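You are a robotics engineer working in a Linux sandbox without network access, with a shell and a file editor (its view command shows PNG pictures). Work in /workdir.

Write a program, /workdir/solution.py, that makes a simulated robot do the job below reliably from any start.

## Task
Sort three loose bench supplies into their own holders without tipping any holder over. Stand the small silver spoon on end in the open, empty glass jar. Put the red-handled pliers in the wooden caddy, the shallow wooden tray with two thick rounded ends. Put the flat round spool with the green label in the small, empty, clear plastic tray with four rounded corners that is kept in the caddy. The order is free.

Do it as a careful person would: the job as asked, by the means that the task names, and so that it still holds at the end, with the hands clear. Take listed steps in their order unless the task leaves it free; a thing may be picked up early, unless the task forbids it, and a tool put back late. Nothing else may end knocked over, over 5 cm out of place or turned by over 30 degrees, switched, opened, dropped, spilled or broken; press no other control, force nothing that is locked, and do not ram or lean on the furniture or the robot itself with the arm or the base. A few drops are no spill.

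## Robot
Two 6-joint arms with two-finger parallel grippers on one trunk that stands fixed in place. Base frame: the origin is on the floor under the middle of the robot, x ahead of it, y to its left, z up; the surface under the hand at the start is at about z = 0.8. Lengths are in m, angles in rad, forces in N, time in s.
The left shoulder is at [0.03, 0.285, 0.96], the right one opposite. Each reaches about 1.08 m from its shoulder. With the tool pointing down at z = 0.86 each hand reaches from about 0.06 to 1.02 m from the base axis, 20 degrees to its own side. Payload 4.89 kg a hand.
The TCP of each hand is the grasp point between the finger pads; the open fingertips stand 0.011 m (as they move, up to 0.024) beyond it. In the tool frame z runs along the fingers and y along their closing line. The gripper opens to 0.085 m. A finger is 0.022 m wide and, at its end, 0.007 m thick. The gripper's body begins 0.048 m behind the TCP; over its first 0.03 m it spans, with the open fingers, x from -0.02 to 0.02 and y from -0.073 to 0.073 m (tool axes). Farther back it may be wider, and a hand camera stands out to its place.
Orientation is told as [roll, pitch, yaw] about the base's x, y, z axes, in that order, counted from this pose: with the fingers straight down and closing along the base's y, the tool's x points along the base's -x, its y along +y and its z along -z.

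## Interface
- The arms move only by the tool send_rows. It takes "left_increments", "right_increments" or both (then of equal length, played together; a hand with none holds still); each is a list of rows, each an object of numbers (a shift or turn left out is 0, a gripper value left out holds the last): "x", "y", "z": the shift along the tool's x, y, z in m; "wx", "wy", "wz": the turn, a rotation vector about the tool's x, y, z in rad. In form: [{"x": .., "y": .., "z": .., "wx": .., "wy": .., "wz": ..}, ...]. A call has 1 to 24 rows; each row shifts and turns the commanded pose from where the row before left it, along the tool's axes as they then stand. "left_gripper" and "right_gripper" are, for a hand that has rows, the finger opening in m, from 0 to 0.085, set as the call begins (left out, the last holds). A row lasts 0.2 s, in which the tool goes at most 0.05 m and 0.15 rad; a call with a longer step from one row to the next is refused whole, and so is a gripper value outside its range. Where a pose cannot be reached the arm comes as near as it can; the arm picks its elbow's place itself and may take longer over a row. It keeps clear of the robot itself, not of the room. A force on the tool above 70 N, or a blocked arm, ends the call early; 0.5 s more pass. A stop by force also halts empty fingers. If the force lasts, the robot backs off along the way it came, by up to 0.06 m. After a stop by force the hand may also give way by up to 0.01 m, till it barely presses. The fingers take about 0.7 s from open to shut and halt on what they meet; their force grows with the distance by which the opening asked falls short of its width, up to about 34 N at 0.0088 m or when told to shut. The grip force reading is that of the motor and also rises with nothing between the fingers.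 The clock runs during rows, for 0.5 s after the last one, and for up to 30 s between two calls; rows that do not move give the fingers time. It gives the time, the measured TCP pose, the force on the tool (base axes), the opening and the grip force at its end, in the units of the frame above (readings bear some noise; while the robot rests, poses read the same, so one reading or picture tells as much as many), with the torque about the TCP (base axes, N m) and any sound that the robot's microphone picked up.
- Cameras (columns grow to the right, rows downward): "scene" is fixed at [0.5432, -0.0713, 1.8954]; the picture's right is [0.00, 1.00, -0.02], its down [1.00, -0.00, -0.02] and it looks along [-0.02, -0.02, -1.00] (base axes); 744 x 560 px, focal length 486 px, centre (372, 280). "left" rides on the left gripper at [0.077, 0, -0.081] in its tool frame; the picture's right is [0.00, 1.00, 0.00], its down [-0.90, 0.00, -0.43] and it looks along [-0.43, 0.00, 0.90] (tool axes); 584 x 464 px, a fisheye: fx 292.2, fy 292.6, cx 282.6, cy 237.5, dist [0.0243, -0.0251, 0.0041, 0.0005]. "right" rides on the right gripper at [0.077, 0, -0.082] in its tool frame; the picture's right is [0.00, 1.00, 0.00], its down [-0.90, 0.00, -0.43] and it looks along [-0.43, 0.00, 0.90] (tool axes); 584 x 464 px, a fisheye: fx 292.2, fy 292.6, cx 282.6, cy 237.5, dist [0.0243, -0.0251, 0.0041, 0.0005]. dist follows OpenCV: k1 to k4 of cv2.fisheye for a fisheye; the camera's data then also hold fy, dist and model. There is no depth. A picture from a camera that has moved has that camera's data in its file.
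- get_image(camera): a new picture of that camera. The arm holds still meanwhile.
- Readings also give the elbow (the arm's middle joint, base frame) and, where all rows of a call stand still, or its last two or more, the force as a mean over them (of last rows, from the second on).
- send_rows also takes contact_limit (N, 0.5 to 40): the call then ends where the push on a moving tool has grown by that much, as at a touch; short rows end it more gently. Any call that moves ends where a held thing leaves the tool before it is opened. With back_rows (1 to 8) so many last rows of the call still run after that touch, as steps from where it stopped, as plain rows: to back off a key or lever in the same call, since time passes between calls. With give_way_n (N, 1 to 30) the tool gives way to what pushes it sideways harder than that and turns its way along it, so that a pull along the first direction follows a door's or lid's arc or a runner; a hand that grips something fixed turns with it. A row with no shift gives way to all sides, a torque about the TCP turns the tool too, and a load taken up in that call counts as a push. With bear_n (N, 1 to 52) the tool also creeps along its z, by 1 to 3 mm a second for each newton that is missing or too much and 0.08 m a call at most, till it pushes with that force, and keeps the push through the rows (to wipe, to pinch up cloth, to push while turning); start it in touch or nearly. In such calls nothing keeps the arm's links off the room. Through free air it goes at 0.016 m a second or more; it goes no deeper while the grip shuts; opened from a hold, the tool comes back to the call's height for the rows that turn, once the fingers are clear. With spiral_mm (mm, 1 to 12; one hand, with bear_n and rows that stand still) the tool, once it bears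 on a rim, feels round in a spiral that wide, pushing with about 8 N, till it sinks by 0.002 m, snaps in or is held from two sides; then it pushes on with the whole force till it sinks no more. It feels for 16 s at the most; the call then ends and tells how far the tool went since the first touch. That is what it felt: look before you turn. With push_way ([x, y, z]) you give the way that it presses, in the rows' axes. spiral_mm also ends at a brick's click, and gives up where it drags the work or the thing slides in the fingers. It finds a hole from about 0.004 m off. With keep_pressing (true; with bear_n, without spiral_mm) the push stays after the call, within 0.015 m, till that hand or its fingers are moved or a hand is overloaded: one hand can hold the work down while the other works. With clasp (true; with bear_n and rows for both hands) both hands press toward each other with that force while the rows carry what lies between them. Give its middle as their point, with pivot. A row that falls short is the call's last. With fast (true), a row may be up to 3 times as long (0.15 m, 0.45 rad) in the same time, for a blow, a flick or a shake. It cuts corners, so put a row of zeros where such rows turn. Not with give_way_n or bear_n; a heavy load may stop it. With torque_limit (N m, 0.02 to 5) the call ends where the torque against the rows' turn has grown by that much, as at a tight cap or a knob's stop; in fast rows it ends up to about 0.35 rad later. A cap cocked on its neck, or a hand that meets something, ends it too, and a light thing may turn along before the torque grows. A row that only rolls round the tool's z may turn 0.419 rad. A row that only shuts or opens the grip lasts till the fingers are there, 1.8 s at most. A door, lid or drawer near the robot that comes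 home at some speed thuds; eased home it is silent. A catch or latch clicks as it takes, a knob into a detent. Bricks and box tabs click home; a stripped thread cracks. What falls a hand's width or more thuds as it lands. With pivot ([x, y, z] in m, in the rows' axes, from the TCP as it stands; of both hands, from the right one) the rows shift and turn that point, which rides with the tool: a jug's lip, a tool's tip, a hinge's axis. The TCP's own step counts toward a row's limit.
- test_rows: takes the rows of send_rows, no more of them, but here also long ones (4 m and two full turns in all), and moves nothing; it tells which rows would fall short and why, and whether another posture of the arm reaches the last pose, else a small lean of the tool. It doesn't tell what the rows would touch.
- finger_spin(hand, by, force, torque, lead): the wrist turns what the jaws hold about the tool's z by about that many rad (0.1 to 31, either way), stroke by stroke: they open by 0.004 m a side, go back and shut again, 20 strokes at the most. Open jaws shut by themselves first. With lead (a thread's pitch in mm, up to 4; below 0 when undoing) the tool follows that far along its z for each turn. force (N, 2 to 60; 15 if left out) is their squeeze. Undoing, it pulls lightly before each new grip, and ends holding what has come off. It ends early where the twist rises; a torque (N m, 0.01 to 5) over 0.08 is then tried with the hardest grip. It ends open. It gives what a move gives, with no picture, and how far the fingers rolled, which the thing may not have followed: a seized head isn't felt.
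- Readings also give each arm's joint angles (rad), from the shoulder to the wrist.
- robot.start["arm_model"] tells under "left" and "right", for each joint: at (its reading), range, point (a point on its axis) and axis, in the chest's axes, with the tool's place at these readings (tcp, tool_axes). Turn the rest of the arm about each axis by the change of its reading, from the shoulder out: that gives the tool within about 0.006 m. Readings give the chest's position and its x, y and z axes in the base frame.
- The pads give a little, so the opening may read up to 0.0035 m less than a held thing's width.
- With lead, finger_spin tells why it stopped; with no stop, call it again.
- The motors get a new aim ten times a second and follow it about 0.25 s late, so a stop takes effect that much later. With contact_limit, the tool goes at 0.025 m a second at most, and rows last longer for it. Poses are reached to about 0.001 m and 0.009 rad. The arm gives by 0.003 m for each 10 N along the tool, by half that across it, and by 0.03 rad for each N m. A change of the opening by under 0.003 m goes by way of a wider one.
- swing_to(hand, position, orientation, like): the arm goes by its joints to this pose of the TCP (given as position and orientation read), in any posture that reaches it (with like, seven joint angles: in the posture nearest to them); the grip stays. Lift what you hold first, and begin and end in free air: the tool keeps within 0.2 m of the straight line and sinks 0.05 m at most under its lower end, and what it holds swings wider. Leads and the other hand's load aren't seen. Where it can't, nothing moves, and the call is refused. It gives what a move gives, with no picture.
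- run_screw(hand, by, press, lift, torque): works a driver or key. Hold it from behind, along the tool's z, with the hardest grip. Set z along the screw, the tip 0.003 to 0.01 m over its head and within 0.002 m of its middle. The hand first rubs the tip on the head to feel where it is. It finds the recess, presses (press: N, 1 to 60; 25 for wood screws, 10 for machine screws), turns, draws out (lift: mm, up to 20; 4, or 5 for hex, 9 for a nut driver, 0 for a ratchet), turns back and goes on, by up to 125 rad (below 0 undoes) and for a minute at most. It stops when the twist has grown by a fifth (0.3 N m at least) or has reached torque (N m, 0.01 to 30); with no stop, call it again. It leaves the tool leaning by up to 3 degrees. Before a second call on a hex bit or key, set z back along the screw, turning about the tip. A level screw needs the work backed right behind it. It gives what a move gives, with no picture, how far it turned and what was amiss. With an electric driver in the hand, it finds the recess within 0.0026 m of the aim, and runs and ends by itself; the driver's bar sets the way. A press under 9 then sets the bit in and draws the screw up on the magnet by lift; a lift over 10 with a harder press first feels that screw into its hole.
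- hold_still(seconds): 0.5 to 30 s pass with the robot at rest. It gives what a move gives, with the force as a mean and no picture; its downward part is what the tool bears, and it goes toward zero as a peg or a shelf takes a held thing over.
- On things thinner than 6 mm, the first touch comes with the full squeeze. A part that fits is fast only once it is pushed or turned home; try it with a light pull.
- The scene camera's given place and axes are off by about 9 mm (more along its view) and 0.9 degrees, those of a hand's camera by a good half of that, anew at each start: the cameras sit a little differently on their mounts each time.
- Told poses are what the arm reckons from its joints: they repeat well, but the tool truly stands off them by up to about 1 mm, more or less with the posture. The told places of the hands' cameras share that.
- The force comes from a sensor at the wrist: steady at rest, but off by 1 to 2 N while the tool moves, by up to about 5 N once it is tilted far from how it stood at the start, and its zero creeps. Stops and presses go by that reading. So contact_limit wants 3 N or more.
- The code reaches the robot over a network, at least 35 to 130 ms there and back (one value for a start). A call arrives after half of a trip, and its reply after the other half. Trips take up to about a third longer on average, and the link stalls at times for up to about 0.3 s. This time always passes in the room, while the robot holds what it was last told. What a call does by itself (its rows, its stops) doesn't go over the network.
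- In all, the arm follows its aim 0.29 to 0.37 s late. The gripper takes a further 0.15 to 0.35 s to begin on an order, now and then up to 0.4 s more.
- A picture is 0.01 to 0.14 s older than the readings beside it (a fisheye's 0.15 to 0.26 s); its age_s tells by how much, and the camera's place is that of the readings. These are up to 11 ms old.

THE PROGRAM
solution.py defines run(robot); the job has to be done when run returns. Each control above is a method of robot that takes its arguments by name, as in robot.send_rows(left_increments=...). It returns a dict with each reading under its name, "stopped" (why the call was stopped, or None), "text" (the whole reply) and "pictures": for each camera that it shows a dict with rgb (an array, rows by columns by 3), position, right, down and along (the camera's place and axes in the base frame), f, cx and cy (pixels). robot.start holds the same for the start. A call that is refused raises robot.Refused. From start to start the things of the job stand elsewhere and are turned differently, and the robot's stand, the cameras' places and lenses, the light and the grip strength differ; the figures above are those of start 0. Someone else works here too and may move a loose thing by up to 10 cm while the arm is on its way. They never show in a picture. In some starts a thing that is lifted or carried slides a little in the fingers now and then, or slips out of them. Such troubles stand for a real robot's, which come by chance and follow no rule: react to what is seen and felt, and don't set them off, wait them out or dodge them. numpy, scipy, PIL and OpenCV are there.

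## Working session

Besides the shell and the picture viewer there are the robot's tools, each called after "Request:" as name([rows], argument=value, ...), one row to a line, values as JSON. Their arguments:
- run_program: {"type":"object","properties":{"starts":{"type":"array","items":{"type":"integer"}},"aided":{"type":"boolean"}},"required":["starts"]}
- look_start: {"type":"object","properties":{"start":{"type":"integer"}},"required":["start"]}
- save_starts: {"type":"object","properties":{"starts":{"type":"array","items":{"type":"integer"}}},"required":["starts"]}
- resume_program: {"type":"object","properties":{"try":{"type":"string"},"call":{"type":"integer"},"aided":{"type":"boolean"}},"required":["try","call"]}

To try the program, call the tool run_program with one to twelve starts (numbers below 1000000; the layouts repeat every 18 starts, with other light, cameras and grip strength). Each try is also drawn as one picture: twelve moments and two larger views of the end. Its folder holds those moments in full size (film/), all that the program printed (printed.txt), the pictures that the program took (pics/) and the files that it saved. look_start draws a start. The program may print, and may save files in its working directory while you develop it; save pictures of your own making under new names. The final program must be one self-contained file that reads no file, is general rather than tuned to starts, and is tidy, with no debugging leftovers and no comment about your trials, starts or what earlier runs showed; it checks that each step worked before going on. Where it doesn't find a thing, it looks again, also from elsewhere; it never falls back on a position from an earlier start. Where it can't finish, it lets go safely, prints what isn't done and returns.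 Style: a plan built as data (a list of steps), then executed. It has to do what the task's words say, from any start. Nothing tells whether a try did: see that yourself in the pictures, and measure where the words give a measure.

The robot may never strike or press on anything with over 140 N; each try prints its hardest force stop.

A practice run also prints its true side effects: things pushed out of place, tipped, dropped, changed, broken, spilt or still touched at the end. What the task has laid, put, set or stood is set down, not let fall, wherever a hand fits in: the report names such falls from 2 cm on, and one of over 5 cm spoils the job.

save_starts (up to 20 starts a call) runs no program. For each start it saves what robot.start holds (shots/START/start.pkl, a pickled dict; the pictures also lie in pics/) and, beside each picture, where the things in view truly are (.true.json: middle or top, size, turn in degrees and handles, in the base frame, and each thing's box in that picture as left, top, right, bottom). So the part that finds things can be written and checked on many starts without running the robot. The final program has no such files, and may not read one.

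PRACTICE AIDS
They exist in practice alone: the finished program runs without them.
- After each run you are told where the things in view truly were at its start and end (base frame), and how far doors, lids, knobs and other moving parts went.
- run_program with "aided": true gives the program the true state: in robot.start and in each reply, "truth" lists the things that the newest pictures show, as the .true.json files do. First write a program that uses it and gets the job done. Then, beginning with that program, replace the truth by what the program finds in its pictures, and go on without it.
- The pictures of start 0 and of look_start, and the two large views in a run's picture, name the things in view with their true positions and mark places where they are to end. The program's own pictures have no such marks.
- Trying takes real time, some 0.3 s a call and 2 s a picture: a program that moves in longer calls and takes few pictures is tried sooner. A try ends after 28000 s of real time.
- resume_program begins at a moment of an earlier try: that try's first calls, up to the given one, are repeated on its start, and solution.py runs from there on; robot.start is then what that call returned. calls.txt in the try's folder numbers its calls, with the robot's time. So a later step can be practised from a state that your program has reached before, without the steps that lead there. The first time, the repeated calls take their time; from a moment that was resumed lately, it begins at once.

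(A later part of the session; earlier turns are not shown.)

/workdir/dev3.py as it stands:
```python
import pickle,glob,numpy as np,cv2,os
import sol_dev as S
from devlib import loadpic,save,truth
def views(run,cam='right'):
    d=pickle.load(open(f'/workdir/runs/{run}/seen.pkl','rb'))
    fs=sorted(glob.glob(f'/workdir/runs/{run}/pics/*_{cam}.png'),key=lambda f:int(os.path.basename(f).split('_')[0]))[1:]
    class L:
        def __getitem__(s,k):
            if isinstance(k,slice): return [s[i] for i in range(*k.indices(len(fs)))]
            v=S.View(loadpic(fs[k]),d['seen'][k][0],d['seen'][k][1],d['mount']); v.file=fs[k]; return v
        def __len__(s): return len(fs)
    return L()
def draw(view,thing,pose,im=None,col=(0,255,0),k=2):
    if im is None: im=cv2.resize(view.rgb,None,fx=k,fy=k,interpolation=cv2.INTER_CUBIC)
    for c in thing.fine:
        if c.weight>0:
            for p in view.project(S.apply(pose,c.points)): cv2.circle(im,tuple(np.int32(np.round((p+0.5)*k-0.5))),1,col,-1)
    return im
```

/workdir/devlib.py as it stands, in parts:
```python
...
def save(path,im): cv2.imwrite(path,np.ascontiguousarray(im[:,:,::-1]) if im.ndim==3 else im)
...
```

View /tmp/a.png

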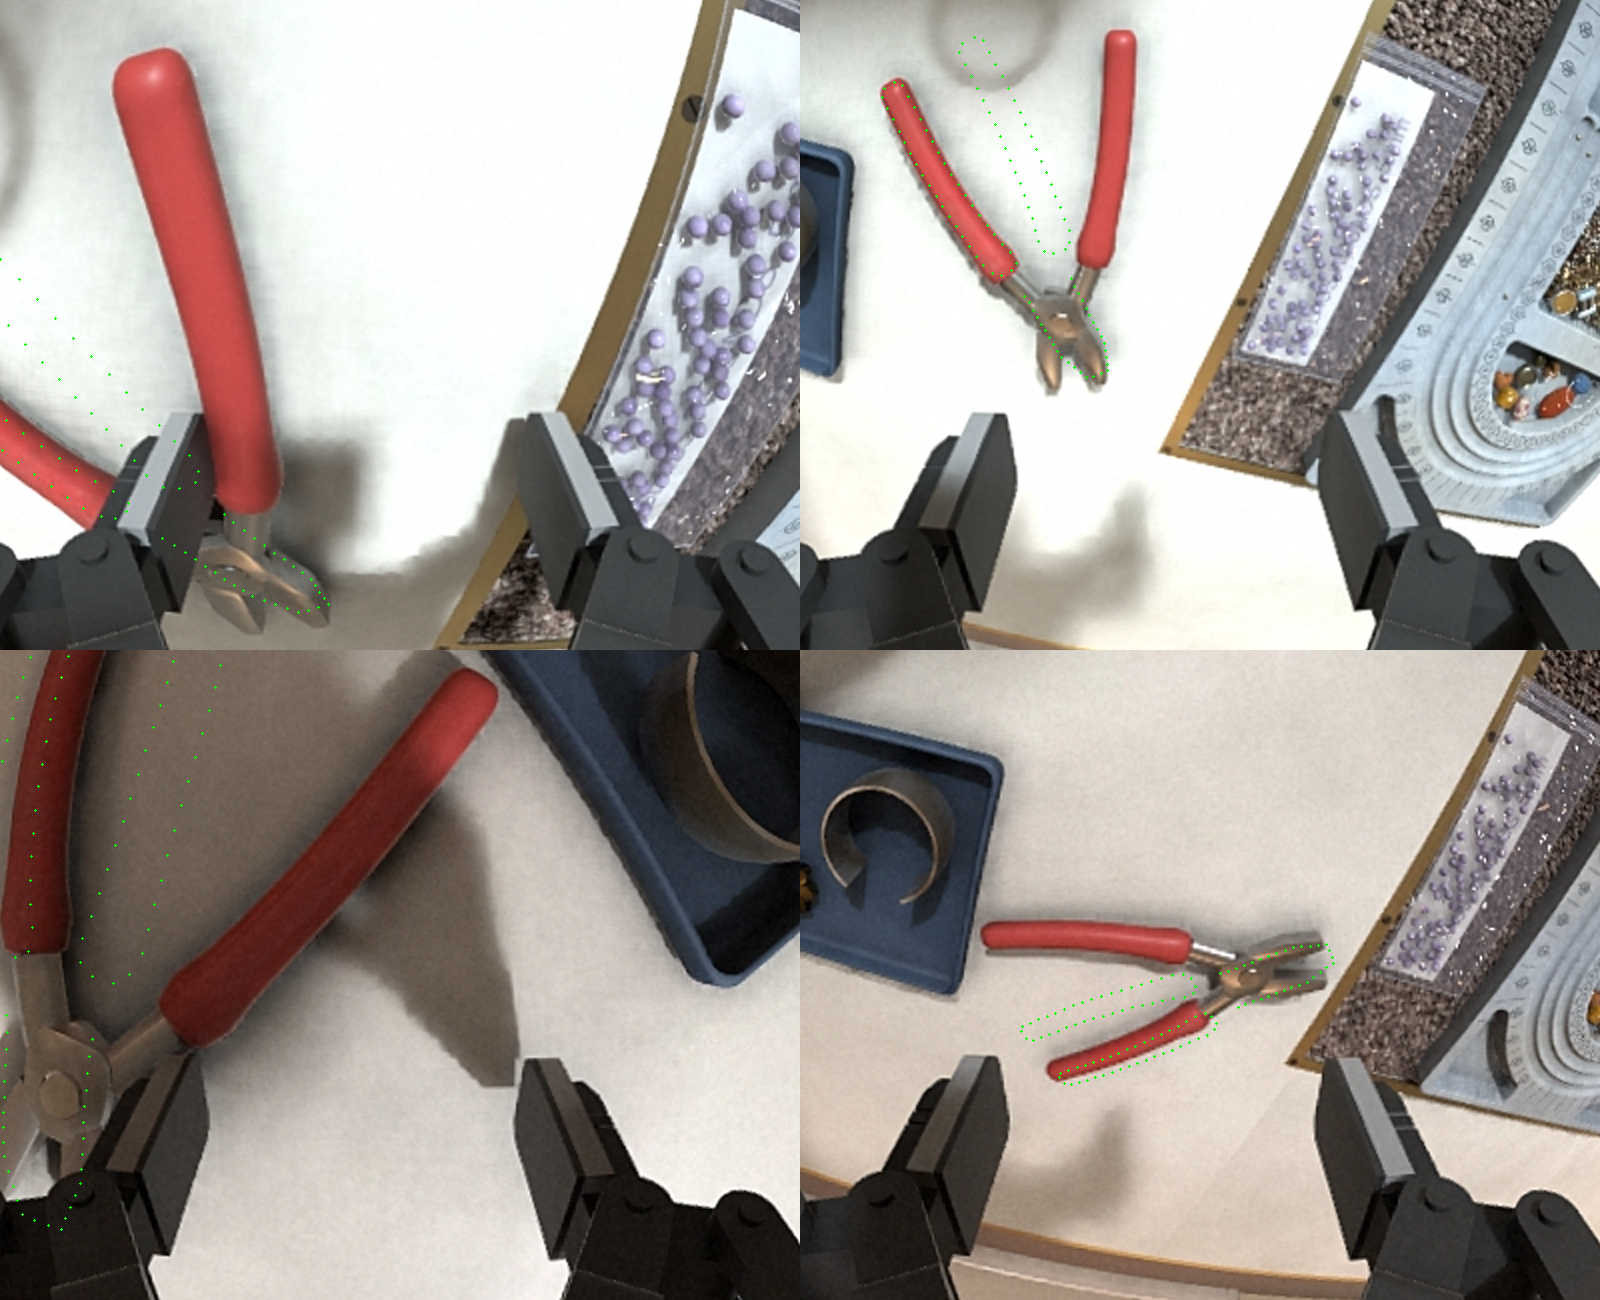

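```bash
cd /workdir; for r in 008_start19 008_start24; do grep -n -A16 "== fetch \['pliers'" runs/$r/log.txt | head -19 | cut -c1-220; tail -12 runs/$r/printed.txt; done; grep -l "TRUE pliers" runs/*/log.txt; for r in runs/*/log.txt; do echo $r; grep -B3 -A1 "^!! .*\(between\|over the\)" $r | cut -c1-160 | head -8; done
```

```text
104:== fetch ['pliers', 'caddy']
105-  grasp options 116 direct 4.9 any 0.8
106- grasp pliers 0.8 [ 1.1  0.  26.2] [180.  10. 180.] 0.068 True
107-  move r 12  [ 0.9124 -0.0981  0.8976] err [-0.   0.4  2.4] [ 0.    -0.003  0.004] w 0.0675 F [-0.5, -0.1, -0.4] t 161.8  
108-  look 29
109- find pliers 1 [(0.59, '[925.6 -95.4 800. ] [0. 0. 8.]')] [0.59, 0.56, 0.3, 0.27, 0.22] moved 3.2
110-  move r 2  [ 0.9171 -0.0974  0.8741] err [ 0.1 -0.1 -1.4] [-0.001  0.004  0.001] w 0.0675 F [0.0, -0.3, -0.6] t 165.0  
111-  move r 9 touch [ 0.9247 -0.0966  0.8334] err [ 0.2 -0.3  1.2] [-0.001 -0.004  0.   ] w 0.0675 F [0.3, -0.3, -0.1] t 167.6  
112-  move r 5 touch [ 0.9245 -0.0953  0.8276] err [-1.1  0.8  1.4] [-0.002 -0.006  0.   ] w 0.068 F [0.3, -1.0, 2.1] t 169.3  
113-   TRUE pliers (0.955, -0.162, 0.808) 41.0 1 (0.798, 0.817) in tool [-17. -70.  23.]
114-  look 30
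115- bottom 0.19 [ 1.2 -4.6  0. ] [0.  0.  5.7]
116-!! the pliers does not lie between the fingers
117-  move r 6  [ 0.9127 -0.0971  0.8955] err [ 0.6 -0.3 -0.9] [0.001 0.002 0.   ] w 0.0675 F [-0.1, -0.2, -0.5] t 172.4  
118:== fetch ['pliers', 'caddy']
119-  move r 5  [ 0.9126 -0.1014  0.969 ] err [ 0.1 -0.7  0.1] [ 0.008  0.005 -0.01 ] w 0.0675 F [0.1, -0.1, 0.2] t 174.6  
120-  look 31
121-  move r 4  [ 0.9237 -0.0536  0.9809] err [-0.1 -0.1 -0.3] [-0.001 -0.001  0.004] w 0.0675 F [0.0, -1.0, -0.6] t 177.7  
122-  look 32
put the pliers in the caddy: the pliers does not lie between the fingers
put the pliers in the caddy: the pliers is not to be seen
put the pliers in the caddy: the pliers is not to be seen
put the pliers in the caddy: the pliers is not to be seen
stand the spoon in the jar: the spoon slipped out of the fingers
stand the spoon in the jar: the spoon slipped out of the fingers
put the pliers in the caddy: the pliers is not to be seen
put the pliers in the caddy: the pliers is not to be seen
put the pliers in the caddy: the pliers is not to be seen
put the pliers in the caddy: the pliers is not to be seen
Not done: put the pliers in the caddy (the pliers is not to be seen).
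104:== fetch ['pliers', 'caddy']
105-  grasp options 22 direct 6.0 any 1.7
106- grasp pliers 1.5 [ 3.9 -0.  27.1] [180. -20. 180.] 0.068 True
107-  move r 21  [ 0.9402 -0.0943  0.8942] err [-0.8  0.3  1.3] [-0.001 -0.004 -0.   ] w 0.0684 F [1.0, -0.1, 1.4] t 164.7  
108-  look 29
109- find pliers 1 [(0.55, '[ 962.4 -111.1  800. ] [  0.    0.  147.3]')] [0.55, 0.51, 0.26, 0.21, 0.2] moved 4.7
110-  move r 2  [ 0.9459 -0.0991  0.8743] err [0.2 0.  0.2] [-0.004  0.003 -0.002] w 0.0684 F [1.5, -0.5, 0.5] t 167.7  
111-  move r 9 touch [ 0.9582 -0.1081  0.8336] err [-0.  -0.6  0.8] [ 0.    -0.003 -0.003] w 0.0684 F [1.8, -0.2, 1.1] t 170.3  
112-  move r 5 touch [ 0.96   -0.1086  0.8266] err [ 0.1  0.  -0.5] [ 0.    -0.003 -0.003] w 0.0684 F [1.4, -0.5, 0.3] t 172.0  
113-   TRUE pliers (1.039, -0.08, 0.808) 135.0 1 (0.798, 0.817) in tool [ 40. -68.  35.]
114-  look 30
115- bottom 0.03 [-4.6  1.2  0. ] [0.  0.  1.9]
116-!! the pliers does not lie between the fingers
117-  move r 6  [ 0.94   -0.0952  0.8924] err [0.  0.1 0.1] [ 0. -0. -0.] w 0.0684 F [2.0, 0.3, 0.0] t 175.2  
118:== fetch ['pliers', 'caddy']
119-  move r 23  [ 0.9372 -0.1203  0.975 ] err [ 0.7 -0.4 -0.1] [0.    0.005 0.008] w 0.0684 F [1.7, 0.3, -0.7] t 181.1  
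120-  look 31
121-  move r 4  [ 0.9468 -0.073   0.9867] err [ 0.3 -0.1 -0.3] [-0.     0.001 -0.006] w 0.0684 F [1.8, -0.6, 0.0] t 184.3  
122-  look 32
put the pliers in the caddy: the pliers does not lie between the fingers
put the pliers in the caddy: the pliers is not to be seen
put the pliers in the caddy: the pliers is not to be seen
put the pliers in the caddy: the pliers is not to be seen
put the pliers in the caddy: the pliers is not to be seen
put the pliers in the caddy: the pliers is not to be seen
put the pliers in the caddy: the pliers is not to be seen
put the pliers in the caddy: the pliers is not to be seen
Not done: put the pliers in the caddy (the pliers is not to be seen).
runs/007_start18/log.txt
runs/007_start28/log.txt
runs/008_start19/log.txt
runs/008_start20/log.txt
runs/008_start21/log.txt
runs/008_start22/log.txt
runs/008_start23/log.txt
runs/008_start24/log.txt
runs/005_start0/log.txt
runs/005_start10/log.txt
runs/005_start11/log.txt
runs/005_start13/log.txt
runs/005_start15/log.txt
runs/005_start17/log.txt
runs/005_start5/log.txt
runs/005_start8/log.txt
runs/006_start13/log.txt
  move r 4 touch [ 0.6663 -0.1858  0.8238] err [ 0.   0.3 -0.3] [0.007 0.    0.003] w 0.0852 F [-0.3, 0.0, 0.7] t 115.5  
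  look 21
 bottom 0.05 [  3.  -12.9   0. ] [ 0.  0. -0.]
!! the spool does not lie between the fingers
  move r 6  [ 0.6658 -0.1865  0.894 ] err [-0.5 -0.2  0.2] [-0. -0.  0.] w 0.0852 F [-0.6, 0.5, 0.1] t 118.7  
runs/007_start13/log.txt
  move r 4 touch [ 0.9973 -0.0723  0.8269] err [-0.   0.3 -0.2] [-0.004  0.003  0.008] w 0.0716 F [-0.5, 1.8, 0.7] t 177.7  
  look 29
 bottom 0.49 [ 0.7 -2.7  0. ] [ 0.   0.  -3.3]
!! the pliers does not lie between the fingers
  move r 6  [ 0.9621 -0.0737  0.8876] err [-0.4 -0.3 -0.2] [-0. -0.  0.] w 0.0716 F [0.5, 1.9, 0.1] t 180.8  
runs/007_start18/log.txt
runs/007_start28/log.txt
   TRUE spool (0.474, -0.085, 0.806) 46.0 0 (0.8, 0.812) in tool [59. 45. 17.]
  look 21
 bottom 0.03 [2.9 7.7 0. ] [ 0.  0. -0.]
!! the spool does not lie between the fingers
  move r 6  [ 0.4903 -0.1574  0.8942] err [-0.6 -0.5  0.3] [ 0.    -0.003  0.   ] w 0.0853 F [-0.5, 0.4, -0.6] t 130.2  
runs/008_start19/log.txt
   TRUE pliers (0.955, -0.162, 0.808) 41.0 1 (0.798, 0.817) in tool [-17. -70.  23.]
  look 30
 bottom 0.19 [ 1.2 -4.6  0. ] [0.  0.  5.7]
!! the pliers does not lie between the fingers
  move r 6  [ 0.9127 -0.0971  0.8955] err [ 0.6 -0.3 -0.9] [0.001 0.002 0.   ] w 0.0675 F [-0.1, -0.2, -0.5] t 172.4  
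runs/008_start20/log.txt
runs/008_start21/log.txt
   TRUE spool (0.55, -0.115, 0.806) -52.0 0 (0.8, 0.812) in tool [-22.  54.  18.]
  look 21
 bottom 0.01 [-1.6 -8.4  0. ] [0. 0. 0.]
!! the spool does not lie between the fingers
  move r 6  [ 0.5102 -0.1585  0.8941] err [-0.  -0.2  0.3] [-0.003  0.007 -0.   ] w 0.0853 F [-0.1, 0.5, -0.2] t 121.6  
runs/008_start22/log.txt
runs/008_start23/log.txt
runs/008_start24/log.txt
   TRUE pliers (1.039, -0.08, 0.808) 135.0 1 (0.798, 0.817) in tool [ 40. -68.  35.]
  look 30
 bottom 0.03 [-4.6  1.2  0. ] [0.  0.  1.9]
!! the pliers does not lie between the fingers
  move r 6  [ 0.94   -0.0952  0.8924] err [0.  0.1 0.1] [ 0. -0. -0.] w 0.0684 F [2.0, 0.3, 0.0] t 175.2  
```

```bash
cd /workdir; python - <<'E'
import json
for t in json.load(open('shots/0/pics/000_scene.true.json'))['things']:
    if t['name'] in('pliers','bead spoon','stretch cord spool','clear spool tray','empty bead jar'): print(t)
d=json.load(open('shots/0/pics/000_scene.true.json')); print(d.keys()); print({k:v for k,v in d.items() if k!='things'})
E
```

```text
{'name': 'bead spoon', 'centre': [0.499, -0.236, 0.807], 'size': [0.14, 0.029, 0.014], 'yaw': -15.0, 'tilt': 0, 'foot_top_z': [0.8, 0.814], 'handles': [[0.48, -0.231, 0.807]], 'box': [289, 248, 311, 308]}
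{'name': 'empty bead jar', 'centre': [0.64, -0.203, 0.839], 'size': [0.06, 0.06, 0.078], 'yaw': 142.0, 'tilt': 0, 'foot_top_z': [0.8, 0.878], 'box': [300, 327, 330, 356]}
{'name': 'pliers', 'centre': [0.879, -0.19, 0.808], 'size': [0.173, 0.04, 0.016], 'yaw': 176.0, 'tilt': 1, 'foot_top_z': [0.798, 0.817], 'handles': [[0.918, -0.2, 0.807]], 'box': [314, 409, 331, 488]}
{'name': 'stretch cord spool', 'centre': [0.447, -0.14, 0.806], 'size': [0.065, 0.065, 0.012], 'yaw': 78.0, 'tilt': 0, 'foot_top_z': [0.8, 0.812], 'box': [329, 240, 358, 269]}
{'name': 'clear spool tray', 'centre': [0.573, 0.038, 0.812], 'size': [0.073, 0.071, 0.013], 'yaw': 83.0, 'tilt': 0, 'foot_top_z': [0.805, 0.818], 'box': [407, 292, 442, 327]}
dict_keys(['time_s', 'things'])
{'time_s': 0.0}
```

```bash
cd /workdir; grep -n -A42 "== fetch \['pliers'" runs/008_start21/log.txt | head -48 | cut -c1-230; echo; grep -n -B14 "spoon slipped" runs/008_start19/log.txt | cut -c1-230
```

```text
123:== fetch ['pliers', 'caddy']
124-  grasp options 84 direct 6.4 any 1.0
125- grasp pliers 1.0 [ 2.9  0.1 26.2] [180.  10.   6.] 0.068 True
126-  move r 17  [ 0.9066 -0.0745  0.896 ] err [-0.2 -0.5  0.8] [-0.     0.002 -0.003] w 0.0689 F [0.8, 0.1, 0.7] t 199.1  
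127-  look 33
128- find pliers 1 [(0.58, '[917.  -84.6 800. ] [  0.    0.  130.7]')] [0.58, 0.54, 0.24, 0.22, 0.21] moved 2.6
129-  move r 2  [ 0.9086 -0.0764  0.8757] err [-0.4  0.1  0.2] [-0.     0.002 -0.006] w 0.0689 F [1.0, -0.2, 0.6] t 202.2  
130-  move r 9 touch [ 0.9146 -0.0817  0.8319] err [ 0.2  0.1 -0.2] [-0.002  0.001  0.002] w 0.0689 F [0.8, 0.0, 0.4] t 204.8  
131-  move r 4 touch [ 0.9156 -0.0819  0.8267] err [0.4 0.6 0.5] [ 0.004 -0.006  0.003] w 0.0689 F [0.6, -0.5, 0.5] t 206.3  
132-  look 34
133- bottom 0.51 [-2.5  1.   0. ] [0.  0.  1.8]
134-  grip 0 -> 0.0496 32.9 F [1.4, 0.9, 2.7] t 209.8  
135-   TRUE pliers (0.922, -0.077, 0.808) 133.0 1 (0.798, 0.817) in tool [ 2.  8. 20.]
136-  look 35
137- taken [-0.  -1.7  0. ] [0.  0.  2.3]
138-  move r 5  [ 0.9061 -0.0737  0.8947] err [-0.3 -0.7 -2. ] [0.003 0.    0.003] w 0.0487 F [0.5, -0.6, -2.4] t 212.9  
139-   TRUE pliers (0.913, -0.069, 0.875) 134.0 1 (0.865, 0.885) in tool [ 2.  8. 20.]
140-  look 36
141- held pliers 0.42 0.56 change [4.7 0.6 2.7] [-0.6 -6.8  2. ]
142-== carry ['pliers', 'caddy']
143- place 4.5 [476.3 207.4 805. ] [ 0.   0.  68.6]
144-  move r 21  [0.5171 0.1654 0.9654] err [-0.7 -1.7  0.9] [ 0.001 -0.002  0.003] w 0.0 F [0.5, -0.3, 0.4] t 226.3 stopped in row 21 (right hand): the held thing left the tool; the commanded pose is now the measured one 
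145-!! the pliers slipped out of the fingers
146:== fetch ['pliers', 'caddy']
147-  move r 26  [0.5503 0.2032 0.9412] err [-0.2 -0.7  0.3] [-0.001  0.003  0.001] w 0.0 F [0.1, -1.0, 1.2] t 233.7  
148-   TRUE pliers (0.501, 0.162, 0.824) 71.0 26 (0.808, 0.841) in tool [ 30.  13. 130.]
149-   TRUE spool (0.573, 0.088, 0.812) -132.0 0 (0.806, 0.818) in tool [ 40. -89. 145.]
150-   TRUE tray (0.574, 0.087, 0.812) 83.0 0 (0.805, 0.818) in tool [ 40. -91. 145.]
151-  look 37
152-  move r 4  [0.5753 0.2454 0.9511] err [0.1 0.6 0.1] [-0.002  0.001  0.003] w 0.0 F [0.2, -0.8, 0.5] t 236.9  
153-  look 38
154- find pliers 2 [(0.37, '[490.9 157.5 800. ] [ 0.   0.  71.1]')] [0.37, 0.2, 0.18, 0.15] moved 30.3
155-  grasp options 0 direct inf any []
156-!! the hand cannot get at the pliers
157:== fetch ['pliers', 'caddy']
158-  grasp options 0 direct inf any []
159-!! the hand cannot get at the pliers
160:== fetch ['pliers', 'caddy']
161-  grasp options 0 direct inf any []
162-!! the hand cannot get at the pliers
163-== fetch ['spoon', 'jar']
164-  grasp options 324 direct 7.1 any 4.3
165- grasp spoon 1.3 [-33.8   0.   27.1] [180. -19.  -0.] 0.024 True
166-  move r 12  [ 0.4665 -0.0581  0.892 ] err [-0.6 -0.4 -1.3] [0.001 0.    0.002] w 0.0239 F [-0.4, -0.5, 1.1] t 248.8  
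167-  look 39
168- find spoon 1 [(0.5, '[412.  -52.8 800. ] [  0.   0. 176.]')] [0.5, 0.47, 0.4, 0.24, 0.24, 0.23, 0.11, 0.05] moved 2.3
169-  move r 2  [ 0.4614 -0.0562  0.8745] err [0.1 0.6 0.1] [ 0.002 -0.002 -0.004] w 0.0239 F [-0.1, -0.8, 1.2] t 253.2  
170-  move r 10 touch [ 0.4467 -0.0563  0.8309] err [-0.2 -0.5  0.1] [ 0.002 -0.002 -0.004] w 0.0239 F [0.1, -0.6, 1.1] t 256.0  

349-  move r 26  [ 0.3828 -0.1794  0.8858] err [ 1.  -3.1  0.2] [ 0.001 -0.002  0.004] w 0.024 F [0.5, -1.0, 0.0] t 579.7  
350-  look 136
351- find spoon 1 [(0.47, '[ 453.6 -198.   800. ] [  0.    0.  -13.5]')] [0.47, 0.41, 0.33, 0.32, 0.31, 0.29, 0.28, 0.22] moved 1.0
352-  move r 2  [ 0.3913 -0.1802  0.8689] err [-0.4 -0.5  0.1] [-0.    -0.     0.002] w 0.024 F [0.7, -0.9, 0.2] t 583.8  
353-  move r 10 touch [ 0.4147 -0.1869  0.8297] err [ 0.4  0.9 -0.3] [0.001 0.002 0.002] w 0.024 F [0.6, -0.6, 0.5] t 586.5  
354-  move r 4 touch [ 0.4161 -0.1887  0.826 ] err [-1.3  0.1  1.1] [0.001 0.002 0.002] w 0.024 F [0.9, -1.1, 0.4] t 588.1 stopped in row 4 (right hand): the force on the tool changed by as much as was asked; the commanded pose no
355-  move r 1  [ 0.4162 -0.1886  0.827 ] err [0.1 0.1 0. ] [ 0. -0. -0.] w 0.024 F [0.4, -0.6, -0.6] t 589.1  
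356-  look 137
357- bottom 0.45 [-0.4 -0.   0. ] [ 0.   0.  -0.7]
358-  grip 0 -> 0.0084 40.9 F [0.5, -1.0, 0.2] t 591.9  
359-   TRUE spoon (0.454, -0.2, 0.807) -17.0 1 (0.8, 0.814) in tool [22. -2. 38.]
360-  look 138
361- taken [ 0.6 -3.3 -0. ] [-0.   0.  -2.8]
362-  move r 5  [ 0.3816 -0.1753  0.8835] err [ 1.2  0.3 -2.3] [ 0.001  0.002 -0.   ] w 0.0 F [0.8, -1.4, 0.0] t 595.2 stopped in row 5 (right hand): the held thing left the tool; the commanded pose is now the measured one 
363:!! the spoon slipped out of the fingers
--
380-  move r 1  [ 0.4055 -0.1877  0.8273] err [0.1 0.1 0. ] [ 0. -0. -0.] w 0.024 F [0.3, -1.5, 0.0] t 626.0  
381-  look 142
382- bottom 0.39 [ 0.6 -1.3  0. ] [0.  0.  0.8]
383-  grip 0 -> 0.0029 35.3 F [0.1, 0.0, 10.1] t 629.2  
384-   TRUE spoon (0.442, -0.2, 0.808) -16.0 113 (0.783, 0.834) in tool [24. -2. 38.]
385-  look 143
386- taken [-0.9 -0.5  0. ] [-0.   0.  -1.3]
387-  move r 5  [ 0.3772 -0.1768  0.8903] err [-0.2 -1.6 -3.5] [-0.003  0.007  0.   ] w 0.0024 F [0.6, -1.3, -0.3] t 632.3  
388-   TRUE spoon (0.413, -0.189, 0.867) -15.0 98 (0.845, 0.889) in tool [24. -3. 37.]
389-  look 144
390- held spoon 0.01 0.19 change [20.1 -5.5 10.6] [1.  4.4 0.1]
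391-== carry ['spoon', 'jar']
392- place 2.9 [ 818.2 -187.9  871.2] [   0.   77. -170.]
393-  move r 29  [ 0.3875 -0.1769  1.0225] err [-433.2   64.1    0.1] [-0.735  0.059  2.449] w 0.0 F [0.4, -1.2, -0.3] t 637.6 stopped in row 8 (right hand): the held thing left the tool; the commanded pose is now the measured one
394:!! the spoon slipped out of the fingers
```

```bash
cd /workdir; grep -n "left the tool" runs/*/log.txt | cut -c1-250; for r in 007_start28 008_start20; do echo $r; grep -h "TRUE\|^==\|^!!\|grip" runs/$r/log.txt | cut -c1-130; done
```

```text
runs/008_start19/log.txt:362:  move r 5  [ 0.3816 -0.1753  0.8835] err [ 1.2  0.3 -2.3] [ 0.001  0.002 -0.   ] w 0.0 F [0.8, -1.4, 0.0] t 595.2 stopped in row 5 (right hand): the held thing left the tool; the commanded pose is now the measured one 
runs/008_start19/log.txt:393:  move r 29  [ 0.3875 -0.1769  1.0225] err [-433.2   64.1    0.1] [-0.735  0.059  2.449] w 0.0 F [0.4, -1.2, -0.3] t 637.6 stopped in row 8 (right hand): the held thing left the tool; the commanded pose is now the measure
runs/008_start20/log.txt:234:  move r 6  [ 0.3825 -0.1471  0.8906] err [-24.   19.  -62.6] [-0.001  0.001  0.001] w 0.0 F [-0.3, -0.8, 0.0] t 310.1 stopped in row 1 (right hand): the held thing left the tool; the commanded pose is now the measured on
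runs/008_start21/log.txt:144:  move r 21  [0.5171 0.1654 0.9654] err [-0.7 -1.7  0.9] [ 0.001 -0.002  0.003] w 0.0 F [0.5, -0.3, 0.4] t 226.3 stopped in row 21 (right hand): the held thing left the tool; the commanded pose is now the measured one 
007_start28
== survey_bench []
== survey_caddy []
== fetch ['spool', 'tray']
   TRUE spool (0.474, -0.085, 0.806) 46.0 0 (0.8, 0.812) in tool [59. 45. 17.]
!! the spool does not lie between the fingers
== fetch ['spool', 'tray']
  grip 0 -> 0.0637 29.2 F [-0.9, -0.4, 0.4] t 153.3  
   TRUE spool (0.473, -0.084, 0.806) 46.0 0 (0.8, 0.812) in tool [-1.  0. 18.]
   TRUE spool (0.473, -0.084, 0.876) 46.0 0 (0.87, 0.881) in tool [-1. -0. 18.]
== carry ['spool', 'tray']
   TRUE spool (0.457, 0.034, 0.891) -72.0 1 (0.884, 0.897) in tool [-1. -0. 19.]
== seat_spool ['spool', 'tray']
   TRUE spool (0.421, 0.089, 0.836) -67.0 6 (0.826, 0.846) in tool [-2.  0. 19.]
  grip 0.0677 -> 0.0681 0.2 F [-0.9, -0.1, 0.5] t 181.2  
== check_spool ['spool', 'tray']
   TRUE caddy (0.37, 0.173, 0.828) 83.0 0 (0.8, 0.856) in tool [96. 12. 85.]
   TRUE spool (0.42, 0.087, 0.812) -68.0 0 (0.806, 0.818) in tool [-3. -3. 94.]
   TRUE tray (0.421, 0.085, 0.812) 83.0 0 (0.805, 0.818) in tool [-5. -4. 94.]
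== fetch ['pliers', 'caddy']
  grip 0 -> 0.0499 29.9 F [-0.8, -0.4, 0.2] t 217.6  
   TRUE pliers (0.631, -0.064, 0.877) -6.0 1 (0.867, 0.886) in tool [ 6.  7. 19.]
== carry ['pliers', 'caddy']
   TRUE pliers (0.366, 0.187, 0.94) -108.0 2 (0.929, 0.951) in tool [ 6.  7. 23.]
== lay_pliers ['pliers', 'caddy']
   TRUE pliers (0.304, 0.162, 0.881) -96.0 2 (0.871, 0.89) in tool [ 7.  8. 23.]
  grip 0.0573 -> 0.0572 0.0 F [-0.5, 0.2, 0.4] t 252.0  
== check_pliers ['pliers', 'caddy']
   TRUE pliers (0.304, 0.162, 0.816) -95.0 3 (0.803, 0.829) in tool [ 6.  8. 95.]
== fetch ['spoon', 'jar']
  grip 0 -> 0.0081 29.7 F [-0.1, -0.6, 0.1] t 280.9  
   TRUE spoon (0.331, -0.139, 0.807) -59.0 0 (0.8, 0.814) in tool [23. -1. 34.]
   TRUE spoon (0.315, -0.113, 0.87) -59.0 0 (0.863, 0.877) in tool [23.  0. 34.]
== carry ['spoon', 'jar']
008_start20
== survey_bench []
== survey_caddy []
== fetch ['spool', 'tray']
  grip 0 -> 0.0637 32.9 F [-0.1, 0.0, 0.5] t 121.0  
   TRUE spool (0.581, -0.124, 0.875) -75.0 2 (0.867, 0.882) in tool [-0. -0. 19.]
== carry ['spool', 'tray']
   TRUE spool (0.457, 0.036, 0.89) -149.0 10 (0.877, 0.903) in tool [ 2. -0. 21.]
== seat_spool ['spool', 'tray']
   TRUE spool (0.421, 0.09, 0.837) -145.0 5 (0.828, 0.846) in tool [ 2.  0. 21.]
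   TRUE spool (0.42, 0.091, 0.822) -145.0 4 (0.814, 0.831) in tool [ 2. -0. 21.]
   TRUE tray (0.423, 0.089, 0.812) 84.0 0 (0.805, 0.818) in tool [-0.  0. 32.]
   TRUE spool (0.425, 0.089, 0.834) -145.0 0 (0.828, 0.84) in tool [ 2. -0. 21.]
   TRUE spool (0.426, 0.089, 0.823) -145.0 2 (0.816, 0.83) in tool [ 3. -0. 21.]
   TRUE spool (0.42, 0.088, 0.833) -145.0 2 (0.827, 0.84) in tool [ 2.  0. 22.]
   TRUE spool (0.42, 0.089, 0.823) -145.0 3 (0.815, 0.831) in tool [ 3. -1. 22.]
   TRUE spool (0.422, 0.091, 0.834) -145.0 1 (0.828, 0.841) in tool [ 2. -0. 22.]
   TRUE spool (0.422, 0.092, 0.821) -145.0 1 (0.815, 0.827) in tool [ 2. -0. 22.]
   TRUE tray (0.423, 0.09, 0.812) 84.0 0 (0.805, 0.818) in tool [ 3. -1. 31.]
  grip 0.0678 -> 0.0681 0.0 F [-0.1, 0.6, -0.1] t 171.4  
   TRUE spool (0.422, 0.091, 0.812) -143.0 0 (0.806, 0.818) in tool [ 27.   2. 100.]
   TRUE tray (0.423, 0.089, 0.812) 85.0 0 (0.805, 0.818) in tool [ 28.  -0. 100.]
== fetch ['pliers', 'caddy']
  grip 0 -> 0.0545 32.7 F [0.8, -0.1, 0.2] t 210.6  
   TRUE pliers (0.802, -0.051, 0.808) 8.0 1 (0.798, 0.817) in tool [23.  4. 16.]
   TRUE pliers (0.802, -0.051, 0.877) 8.0 1 (0.868, 0.887) in tool [23.  5. 17.]
== carry ['pliers', 'caddy']
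   TRUE pliers (0.366, 0.192, 0.94) -94.0 3 (0.928, 0.952) in tool [24.  6. 19.]
== lay_pliers ['pliers', 'caddy']
   TRUE pliers (0.322, 0.199, 0.88) -92.0 8 (0.862, 0.898) in tool [22.  6. 21.]
  grip 0.0645 -> 0.0651 0.0 F [-0.5, -0.5, 0.5] t 241.1  
   TRUE pliers (0.322, 0.2, 0.817) -92.0 5 (0.803, 0.831) in tool [ 22.   6. 134.]
== fetch ['spoon', 'jar']
  grip 0 -> 0.0064 32.0 F [0.1, 0.5, 0.1] t 269.5  
   TRUE spoon (0.287, -0.143, 0.807) 115.0 3 (0.799, 0.815) in tool [-4. -0. 23.]
   TRUE spoon (0.279, -0.126, 0.874) 116.0 3 (0.866, 0.882) in tool [-5. -0. 23.]
   TRUE spoon (0.329, -0.106, 0.847) 142.0 1 (0.839, 0.855) in tool [-4. -0. 23.]
  grip 0.0214 -> 0.0221 0.1 F [-0.1, 1.9, 0.0] t 285.6  
   TRUE spoon (0.329, -0.106, 0.807) 142.0 0 (0.8, 0.814) in tool [ 23.  -1. 104.]
  grip 0 -> 0.008 33.1 F [-0.7, -1.7, 0.6] t 306.3  
   TRUE spoon (0.329, -0.106, 0.807) 143.0 0 (0.8, 0.814) in tool [23. -1. 35.]
!! the spoon slipped out of the fingers
== fetch ['spoon', 'jar']
   TRUE spoon (0.343, -0.12, 0.807) 143.0 13 (0.797, 0.818) in tool [ 21.  10. 144.]
  grip 0 -> 0.0076 32.8 F [-0.3, -0.2, 0.6] t 341.6  
   TRUE spoon (0.343, -0.12, 0.807) 141.0 13 (0.797, 0.818) in tool [19. -0. 29.]
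   TRUE spoon (0.361, -0.134, 0.873) 141.0 13 (0.863, 0.884) in tool [19. -0. 29.]
== carry ['spoon', 'jar']
   TRUE spoon (0.445, -0.174, 0.923) 150.0 32 (0.881, 0.966) in tool [19.  1. 29.]
== stand_spoon ['spoon', 'jar']
   TRUE spoon (0.484, -0.139, 0.96) 153.0 78 (0.89, 1.03) in tool [20.  0. 29.]
   TRUE spoon (0.485, -0.138, 0.873) 152.0 78 (0.802, 0.943) in tool [19.  1. 28.]
  grip 0.0196 -> 0.0191 0.0 F [0.3, 2.1, -2.0] t 367.9  
   TRUE spoon (0.481, -0.137, 0.865) 157.0 62 (0.799, 0.931) in tool [ 71. -62. 108.]
== withdraw []
```

```bash
cd /workdir; for r in 007_start13 007_start18 007_start28 008_start19 008_start20 008_start21 008_start22 008_start23 008_start24; do echo "--- $r"; awk '/== fetch \[.spool/{f=1} /== fetch \[.pliers/{f=0} /== fetch \[.spoon/{f=0} f' runs/$r/log.txt | grep "look\|held\|taken\|bottom\|tray\|depth\|TRUE spool\|check\|!!" | sed -e 's/  */ /g' | awk '/^ look/{printf "L%s ",$2; next} {print}' | cut -c1-130 | grep -v "^==" | head -32; done
```

```text
--- 007_start13
L20 L21  bottom 0.7 [-0.3 0.3 0. ] [0. 0. 0.]
 TRUE spool (0.665, -0.186, 0.806) 121.0 0 (0.8, 0.812) in tool [ 0. 1. 19.]
L22  taken [-0. 1.1 0. ] [ 0. 0. -0.]
 TRUE spool (0.665, -0.187, 0.875) 121.0 0 (0.869, 0.881) in tool [ 1. -0. 19.]
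L23  held spool 0.65 0.67 change [ 0.1 -0. -0.2] [-0.4 -0. 0. ]
 TRUE spool (0.658, -0.013, 0.892) 44.0 0 (0.886, 0.898) in tool [ 1. 0. 19.]
L24  held spool 0.65 0.66 change [-0.9 0.2 -0.5] [-0.3 -0.2 0. ]
 find tray 1 [(0.62, '[623.7 38.7 805. ] [ 0. 0. 83.5]')] [0.62, 0.58, 0.17, 0.17, 0.16] moved 2.6
 TRUE spool (0.622, 0.039, 0.835) 44.0 1 (0.829, 0.841) in tool [ 1. 0. 19.]
L25  held spool 0.66 0.68 change [-1.5 -0. -0.2] [-0.1 0.1 0. ]
 tray again [('[-1. 1.9 0. ] [ 0. 0. -0.]', np.float64(0.33))]
 depth 0.0063
 TRUE spool (0.622, 0.039, 0.812) 44.0 0 (0.806, 0.818) in tool [ 2. 0. 95.]
L26 L27  check spool 0.7 [1.2 0.1 1.3] [ 0.4 -0.3 -0.1] 0.37
--- 007_start18
L20 L21  bottom 0.72 [0.1 0.1 0. ] [ 0. 0. -0.]
L22  taken [-0.2 0.4 0. ] [0. 0. 0.]
 TRUE spool (0.447, -0.139, 0.876) 78.0 0 (0.87, 0.881) in tool [-0. 0. 18.]
L23  held spool 0.67 0.67 change [ 0.4 0. -0.1] [ 0. -0.1 -0. ]
 TRUE spool (0.61, -0.013, 0.891) -6.0 1 (0.885, 0.898) in tool [-0. 0. 19.]
L24  held spool 0.62 0.65 change [ 2. 0.5 -0.9] [-1. -0.2 0. ]
 find tray 1 [(0.55, '[572.3 37.7 805. ] [ 0. 0. 83.5]')] [0.55, 0.51, 0.18, 0.17, 0.16] moved 2.5
 TRUE spool (0.572, 0.037, 0.835) -9.0 0 (0.829, 0.841) in tool [-0. -0. 19.]
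L25  held spool 0.67 0.7 change [ 1.5 -0.7 -0.1] [-0.1 -0. 0. ]
 tray again [('[1.8 1.5 0. ] [ 0. 0. -0.8]', np.float64(0.26))]
 depth 0.0061
 TRUE spool (0.572, 0.037, 0.812) -9.0 0 (0.806, 0.818) in tool [-1. 0. 95.]
L26 L27  check spool 0.74 [-1.3 -0. 2.1] [-0.8 -1.3 0. ] 0.38
--- 007_start28
L20  TRUE spool (0.474, -0.085, 0.806) 46.0 0 (0.8, 0.812) in tool [59. 45. 17.]
L21  bottom 0.03 [2.9 7.7 0. ] [ 0. 0. -0.]
!! the spool does not lie between the fingers
L22 L23 L24 L25  bottom 0.63 [ 0. -0.1 0. ] [ 0. 0. -0.]
 TRUE spool (0.473, -0.084, 0.806) 46.0 0 (0.8, 0.812) in tool [-1. 0. 18.]
L26  taken [-0.7 1.6 0. ] [ 0. 0. -0.]
 TRUE spool (0.473, -0.084, 0.876) 46.0 0 (0.87, 0.881) in tool [-1. -0. 18.]
L27  held spool 0.65 0.67 change [0.3 0.3 0.2] [ 1.4 1.7 -0. ]
 TRUE spool (0.457, 0.034, 0.891) -72.0 1 (0.884, 0.897) in tool [-1. -0. 19.]
L28  held spool 0.37 0.49 change [ 1.5 1.1 -2.2] [ 1.1 3.2 -0. ]
 find tray 1 [(0.65, '[422.6 88.3 805. ] [ 0. 0. 83.3]')] [0.65, 0.61, 0.19, 0.18, 0.15] moved 1.3
 TRUE spool (0.421, 0.089, 0.836) -67.0 6 (0.826, 0.846) in tool [-2. 0. 19.]
L29  held spool 0.37 0.67 change [ 1.1 0.6 -0.1] [ 1.2 -7.1 -0. ]
 tray again [('[1.8 1.6 0. ] [ 0. 0. -0.]', np.float64(0.25))]
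 depth 0.0076
 TRUE spool (0.42, 0.087, 0.812) -68.0 0 (0.806, 0.818) in tool [-3. -3. 94.]
 TRUE tray (0.421, 0.085, 0.812) 83.0 0 (0.805, 0.818) in tool [-5. -4. 94.]
L30 L31  check spool 0.66 [1.2 0.8 2.8] [2. 0.4 0.7] 0.52
--- 008_start19
L20 L21  bottom 0.7 [0.1 0.6 0. ] [ 0. 0. -0.]
L22  taken [0.3 0.3 0. ] [ 0. 0. -0.]
 TRUE spool (0.621, -0.158, 0.876) 177.0 0 (0.87, 0.882) in tool [-1. 0. 18.]
L23  held spool 0.67 0.68 change [-0.9 0.3 0.6] [-0.2 0.4 -0. ]
 TRUE spool (0.659, -0.014, 0.891) 104.0 0 (0.885, 0.897) in tool [-1. 0. 18.]
L24  held spool 0.66 0.66 change [ 0.3 -0.3 0.6] [-0.2 0.5 -0. ]
 find tray 1 [(0.68, '[622.1 38.1 805. ] [ 0. 0. 83.4]')] [0.68, 0.64, 0.2, 0.17, 0.17] moved 2.6
 TRUE spool (0.622, 0.038, 0.835) 101.0 0 (0.829, 0.841) in tool [-1. 0. 18.]
L25  held spool 0.67 0.68 change [ 0.8 -0.6 0.5] [-0.4 -0.2 0. ]
 tray again [-1.6 2. 0. ] [ 0. 0. -0.5] 0.32
 TRUE spool (0.623, 0.038, 0.819) 102.0 0 (0.814, 0.825) in tool [-1. 1. 18.]
L26  held spool 0.66 0.68 change [ 0.2 -0.6 0.7] [-0.7 0.6 0. ]
 depth 0.0043 0.0047
 TRUE spool (0.623, 0.038, 0.812) 102.0 0 (0.806, 0.818) in tool [ 28. -0. 100.]
L27 L28  check spool [621.8 38.2 806. ] [0.9 0.4 0. ] True
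--- 008_start20
L20 L21  bottom 0.67 [0.2 0.6 0. ] [0. 0. 0.]
L22  taken [-0.2 0.8 0. ] [-0. 0. -0.]
 TRUE spool (0.581, -0.124, 0.875) -75.0 2 (0.867, 0.882) in tool [-0. -0. 19.]
L23  held spool 0.6 0.63 change [-0. -0.7 -0.6] [-2.7 -1.1 0. ]
 TRUE spool (0.457, 0.036, 0.89) -149.0 10 (0.877, 0.903) in tool [ 2. -0. 21.]
L24  held spool 0.27 0.4 change [-1.4 -0.7 -4.4] [-3. 9.8 0. ]
 find tray 1 [(0.65, '[422.5 88.4 805. ] [ 0. 0. 83.1]')] [0.65, 0.61, 0.23, 0.18, 0.14] moved 1.5
 TRUE spool (0.421, 0.09, 0.837) -145.0 5 (0.828, 0.846) in tool [ 2. 0. 21.]
L25  held spool 0.37 0.55 change [ 2. -0.4 0.2] [-2.1 -3.9 -0. ]
 tray again [2.3 2.3 0. ] [0. 0. 0.2] 0.27
 TRUE spool (0.42, 0.091, 0.822) -145.0 4 (0.814, 0.831) in tool [ 2. -0. 21.]
 TRUE tray (0.423, 0.089, 0.812) 84.0 0 (0.805, 0.818) in tool [-0. 0. 32.]
L26  held spool 0.5 0.62 change [-3.3 -1.7 2.4] [-2.6 3.5 0. ]
 depth -0.0017 0.0033
 TRUE spool (0.425, 0.089, 0.834) -145.0 0 (0.828, 0.84) in tool [ 2. -0. 21.]
L27  held spool 0.6 0.61 change [ 0.1 -0.2 -0.2] [-1.2 -0.5 0. ]
 tray again [2.5 2.4 0. ] [0. 0. 0.1] 0.29
 TRUE spool (0.426, 0.089, 0.823) -145.0 2 (0.816, 0.83) in tool [ 3. -0. 21.]
L28  held spool 0.63 0.63 change [-0.2 -0. 0.1] [-0.4 -1.2 -0. ]
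 depth -0.0007 -0.0
 TRUE spool (0.42, 0.088, 0.833) -145.0 2 (0.827, 0.84) in tool [ 2. 0. 22.]
L29  held spool 0.62 0.62 change [-0. -0. 0.2] [-0.8 -1.4 -0. ]
 tray again [2.5 2.8 0. ] [0. 0. 0.6] 0.3
 TRUE spool (0.42, 0.089, 0.823) -145.0 3 (0.815, 0.831) in tool [ 3. -1. 22.]
L30  held spool 0.51 0.61 change [ 0.5 0.1 -1.1] [-2.3 2.2 -0. ]
 depth -0.0011 0.0024
 TRUE spool (0.422, 0.091, 0.834) -145.0 1 (0.828, 0.841) in tool [ 2. -0. 22.]
L31  held spool 0.6 0.61 change [ 0.1 -0.4 0.2] [-0.2 -0.2 0. ]
 tray again [-1.5 -1.3 0. ] [0. 0. 0.4] 0.34
 TRUE spool (0.422, 0.092, 0.821) -145.0 1 (0.815, 0.827) in tool [ 2. -0. 22.]
 TRUE tray (0.423, 0.09, 0.812) 84.0 0 (0.805, 0.818) in tool [ 3. -1. 31.]
L32  held spool 0.63 0.64 change [-0.1 -0.1 -0.1] [-0. -0.2 -0. ]
--- 008_start21
L20  TRUE spool (0.55, -0.115, 0.806) -52.0 0 (0.8, 0.812) in tool [-22. 54. 18.]
L21  bottom 0.01 [-1.6 -8.4 0. ] [0. 0. 0.]
!! the spool does not lie between the fingers
L22 L23 L24 L25  bottom 0.69 [0.1 0.3 0. ] [ 0. 0. -0.]
L26  taken [ 0.8 0.3 -0. ] [-0. 0. 0.]
 TRUE spool (0.55, -0.115, 0.876) -52.0 0 (0.87, 0.881) in tool [ 0. 0. 18.]
L27  held spool 0.67 0.67 change [ 0.9 0.2 -0.8] [-0.3 -0.7 -0. ]
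 TRUE spool (0.604, 0.034, 0.892) -131.0 1 (0.886, 0.898) in tool [ 1. 0. 18.]
L28  held spool 0.45 0.59 change [-0.8 1.1 -0.4] [-0.7 1.2 -0. ]
 find tray 1 [(0.57, '[574.2 88.6 805. ] [ 0. 0. 83.3]')] [0.57, 0.53, 0.18, 0.14, 0.07] moved 2.2
 TRUE spool (0.573, 0.089, 0.835) -131.0 2 (0.828, 0.842) in tool [ 1. 1. 19.]
L29  held spool 0.68 0.7 change [-0.6 -0.1 1. ] [-0.1 -0.9 -0. ]
 tray again [-1.1 1.9 0. ] [ 0. 0. -0.4] 0.29
 TRUE spool (0.573, 0.089, 0.819) -132.0 2 (0.812, 0.825) in tool [ 0. 1. 18.]
L30  held spool 0.67 0.68 change [-1.1 -0.2 1.2] [-0.5 -0.4 0. ]
 depth 0.0056 0.0058
 TRUE spool (0.572, 0.089, 0.812) -132.0 0 (0.806, 0.818) in tool [ 30. 2. 100.]
L31 L32  check spool [573.4 89.8 806.8] [ 1.5 -0.6 0. ] True
--- 008_start22
L20 L21  bottom 0.6 [-0.2 0.6 0. ] [0. 0. 0.]
 TRUE spool (0.452, -0.09, 0.806) -138.0 0 (0.8, 0.812) in tool [-0. 0. 18.]
L22  taken [-0.5 1.5 0. ] [0. 0. 0.]
 TRUE spool (0.452, -0.09, 0.875) -138.0 0 (0.869, 0.881) in tool [-0. 1. 18.]
L23  held spool 0.58 0.59 change [ 0.2 0.6 -1. ] [ 0.4 -0.2 -0. ]
 TRUE spool (0.457, 0.035, 0.892) 107.0 0 (0.886, 0.898) in tool [-1. -1. 18.]
L24  held spool 0.32 0.48 change [ 2.6 0.1 -2.1] [ 0.6 -0.7 0. ]
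 find tray 1 [(0.58, '[422.4 88.9 805. ] [ 0. 0. 83.5]')] [0.58, 0.54, 0.2, 0.18, 0.14] moved 2.0
 TRUE spool (0.422, 0.09, 0.837) 110.0 1 (0.831, 0.844) in tool [-1. -1. 19.]
L25  held spool 0.65 0.67 change [-0.6 -0.5 1. ] [-0.6 -1.7 -0. ]
 tray again [-1.9 1.9 0. ] [0. 0. 0.3] 0.26
 TRUE spool (0.421, 0.09, 0.824) 111.0 1 (0.817, 0.83) in tool [-1. -1. 18.]
L26  held spool 0.64 0.65 change [-0.1 -0.4 1.4] [-1. -2. -0.]
 depth 0.0022 0.0024
 TRUE spool (0.421, 0.09, 0.818) 110.0 11 (0.804, 0.832) in tool [30. 2. 94.]
L27 L28  check spool [419.6 90.8 811.2] [ 1. 9. -0.] False
!! the spool is not seen in its holder
L29 L30 !! the hand cannot get at the spool
!! the hand cannot get at the spool
!! the hand cannot get at the spool
!! the hand cannot get at the spool
!! the hand cannot get at the spool
!! the hand cannot get at the spool
!! the hand cannot get at the spool
L49 L50  check pliers [315. 206.4 809.7] [ 1.4 1.5 -92.3] True
L51 L52 L53  check spoon [ 423.8 -191.6 861.3] [ 1.5 61.1 140.6] True
--- 008_start23
L20 L21  bottom 0.6 [-0.3 -0.4 0. ] [ 0. 0. -0.]
 TRUE spool (0.472, -0.026, 0.806) 112.0 0 (0.8, 0.812) in tool [-1. -0. 18.]
L22  taken [ 1.3 -0.4 0. ] [-0. 0. 0.]
 TRUE spool (0.472, -0.026, 0.876) 112.0 0 (0.87, 0.882) in tool [-0. -1. 18.]
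L23  held spool 0.62 0.62 change [-0.2 0.1 0.4] [-0.3 0.5 -0. ]
 TRUE spool (0.523, 0.182, 0.871) 82.0 1 (0.865, 0.878) in tool [-0. 0. 18.]
L24  held spool 0.64 0.68 change [-0.3 0.9 0.5] [0.9 0.3 0. ]
 find tray 1 [(0.44, '[473.5 139.2 805. ] [ 0. 0. 83.6]')] [0.44, 0.4, 0.14, 0.14, 0.12] moved 1.5
 TRUE spool (0.473, 0.141, 0.835) 84.0 0 (0.829, 0.841) in tool [-0. 0. 18.]
L25  held spool 0.66 0.67 change [-0.5 1.2 -0.4] [ 0.8 -0.3 -0. ]
 tray again [ 1.3 -1.5 0. ] [ 0. 0. -0.6] 0.18
 TRUE spool (0.473, 0.14, 0.819) 84.0 0 (0.813, 0.825) in tool [-1. -0. 18.]
L26  held spool 0.65 0.69 change [-1. 0.2 1.2] [-0. 0.3 -0. ]
 depth 0.005 0.0052
 TRUE spool (0.473, 0.14, 0.812) 85.0 0 (0.806, 0.818) in tool [29. 1. 99.]
L27 L28  check spool [473.6 140.3 806.5] [ 0.2 -1. -0. ] True
--- 008_start24
L20 L21  bottom 0.69 [-0.2 0.2 0. ] [ 0. 0. -0.]
L22  taken [0.2 0. 0. ] [-0. 0. -0.]
 TRUE spool (0.554, -0.146, 0.875) -100.0 0 (0.87, 0.881) in tool [ 0. 0. 19.]
L23  held spool 0.68 0.69 change [ 0.2 -0.3 -0.5] [ 0.1 -0.3 -0. ]
 TRUE spool (0.656, 0.034, 0.891) -158.0 1 (0.885, 0.898) in tool [ 0. 0. 19.]
L24  held spool 0.64 0.66 change [ 0.6 0.5 -0.3] [-0.3 0.2 0. ]
 find tray 1 [(0.64, '[623.5 87.8 805. ] [ 0. 0. 83.6]')] [0.64, 0.6, 0.25, 0.22, 0.19] moved 2.1
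 TRUE spool (0.624, 0.088, 0.835) -153.0 2 (0.828, 0.842) in tool [-0. 0. 18.]
L25  held spool 0.63 0.7 change [ 1.3 0.7 -0.2] [-1.1 0.1 -0. ]
 tray again [-1.3 1.6 0. ] [0. 0. 0.6] 0.27
 TRUE spool (0.623, 0.088, 0.819) -153.0 1 (0.812, 0.826) in tool [-1. -0. 19.]
L26  held spool 0.64 0.68 change [-0.2 -0.3 -0.3] [-0.2 0.7 -0. ]
 depth 0.0047 0.0048
 TRUE spool (0.623, 0.089, 0.812) -152.0 0 (0.806, 0.818) in tool [ 28. 2. 100.]
L27 L28  check spool [622.9 88.2 805.5] [-0.5 1.2 -0. ] True
```

```bash
cd /workdir; cat > /tmp/v.py <<'E'
import sys; sys.path.insert(0,'/workdir')
from dev3 import *
V=views('008_start22'); W=views('008_start20')
rows=[]
for X,ks in ((V,(22,23,24)),(V,(25,26,27)),(W,(22,24,26))):
    rows.append(np.hstack([cv2.resize(X[k].rgb[120:400,130:440],None,fx=1.7,fy=1.7,interpolation=cv2.INTER_CUBIC) for k in ks]))
save('/tmp/a.png',np.vstack(rows))
E
python /tmp/v.py
```

```text
(no output)
```

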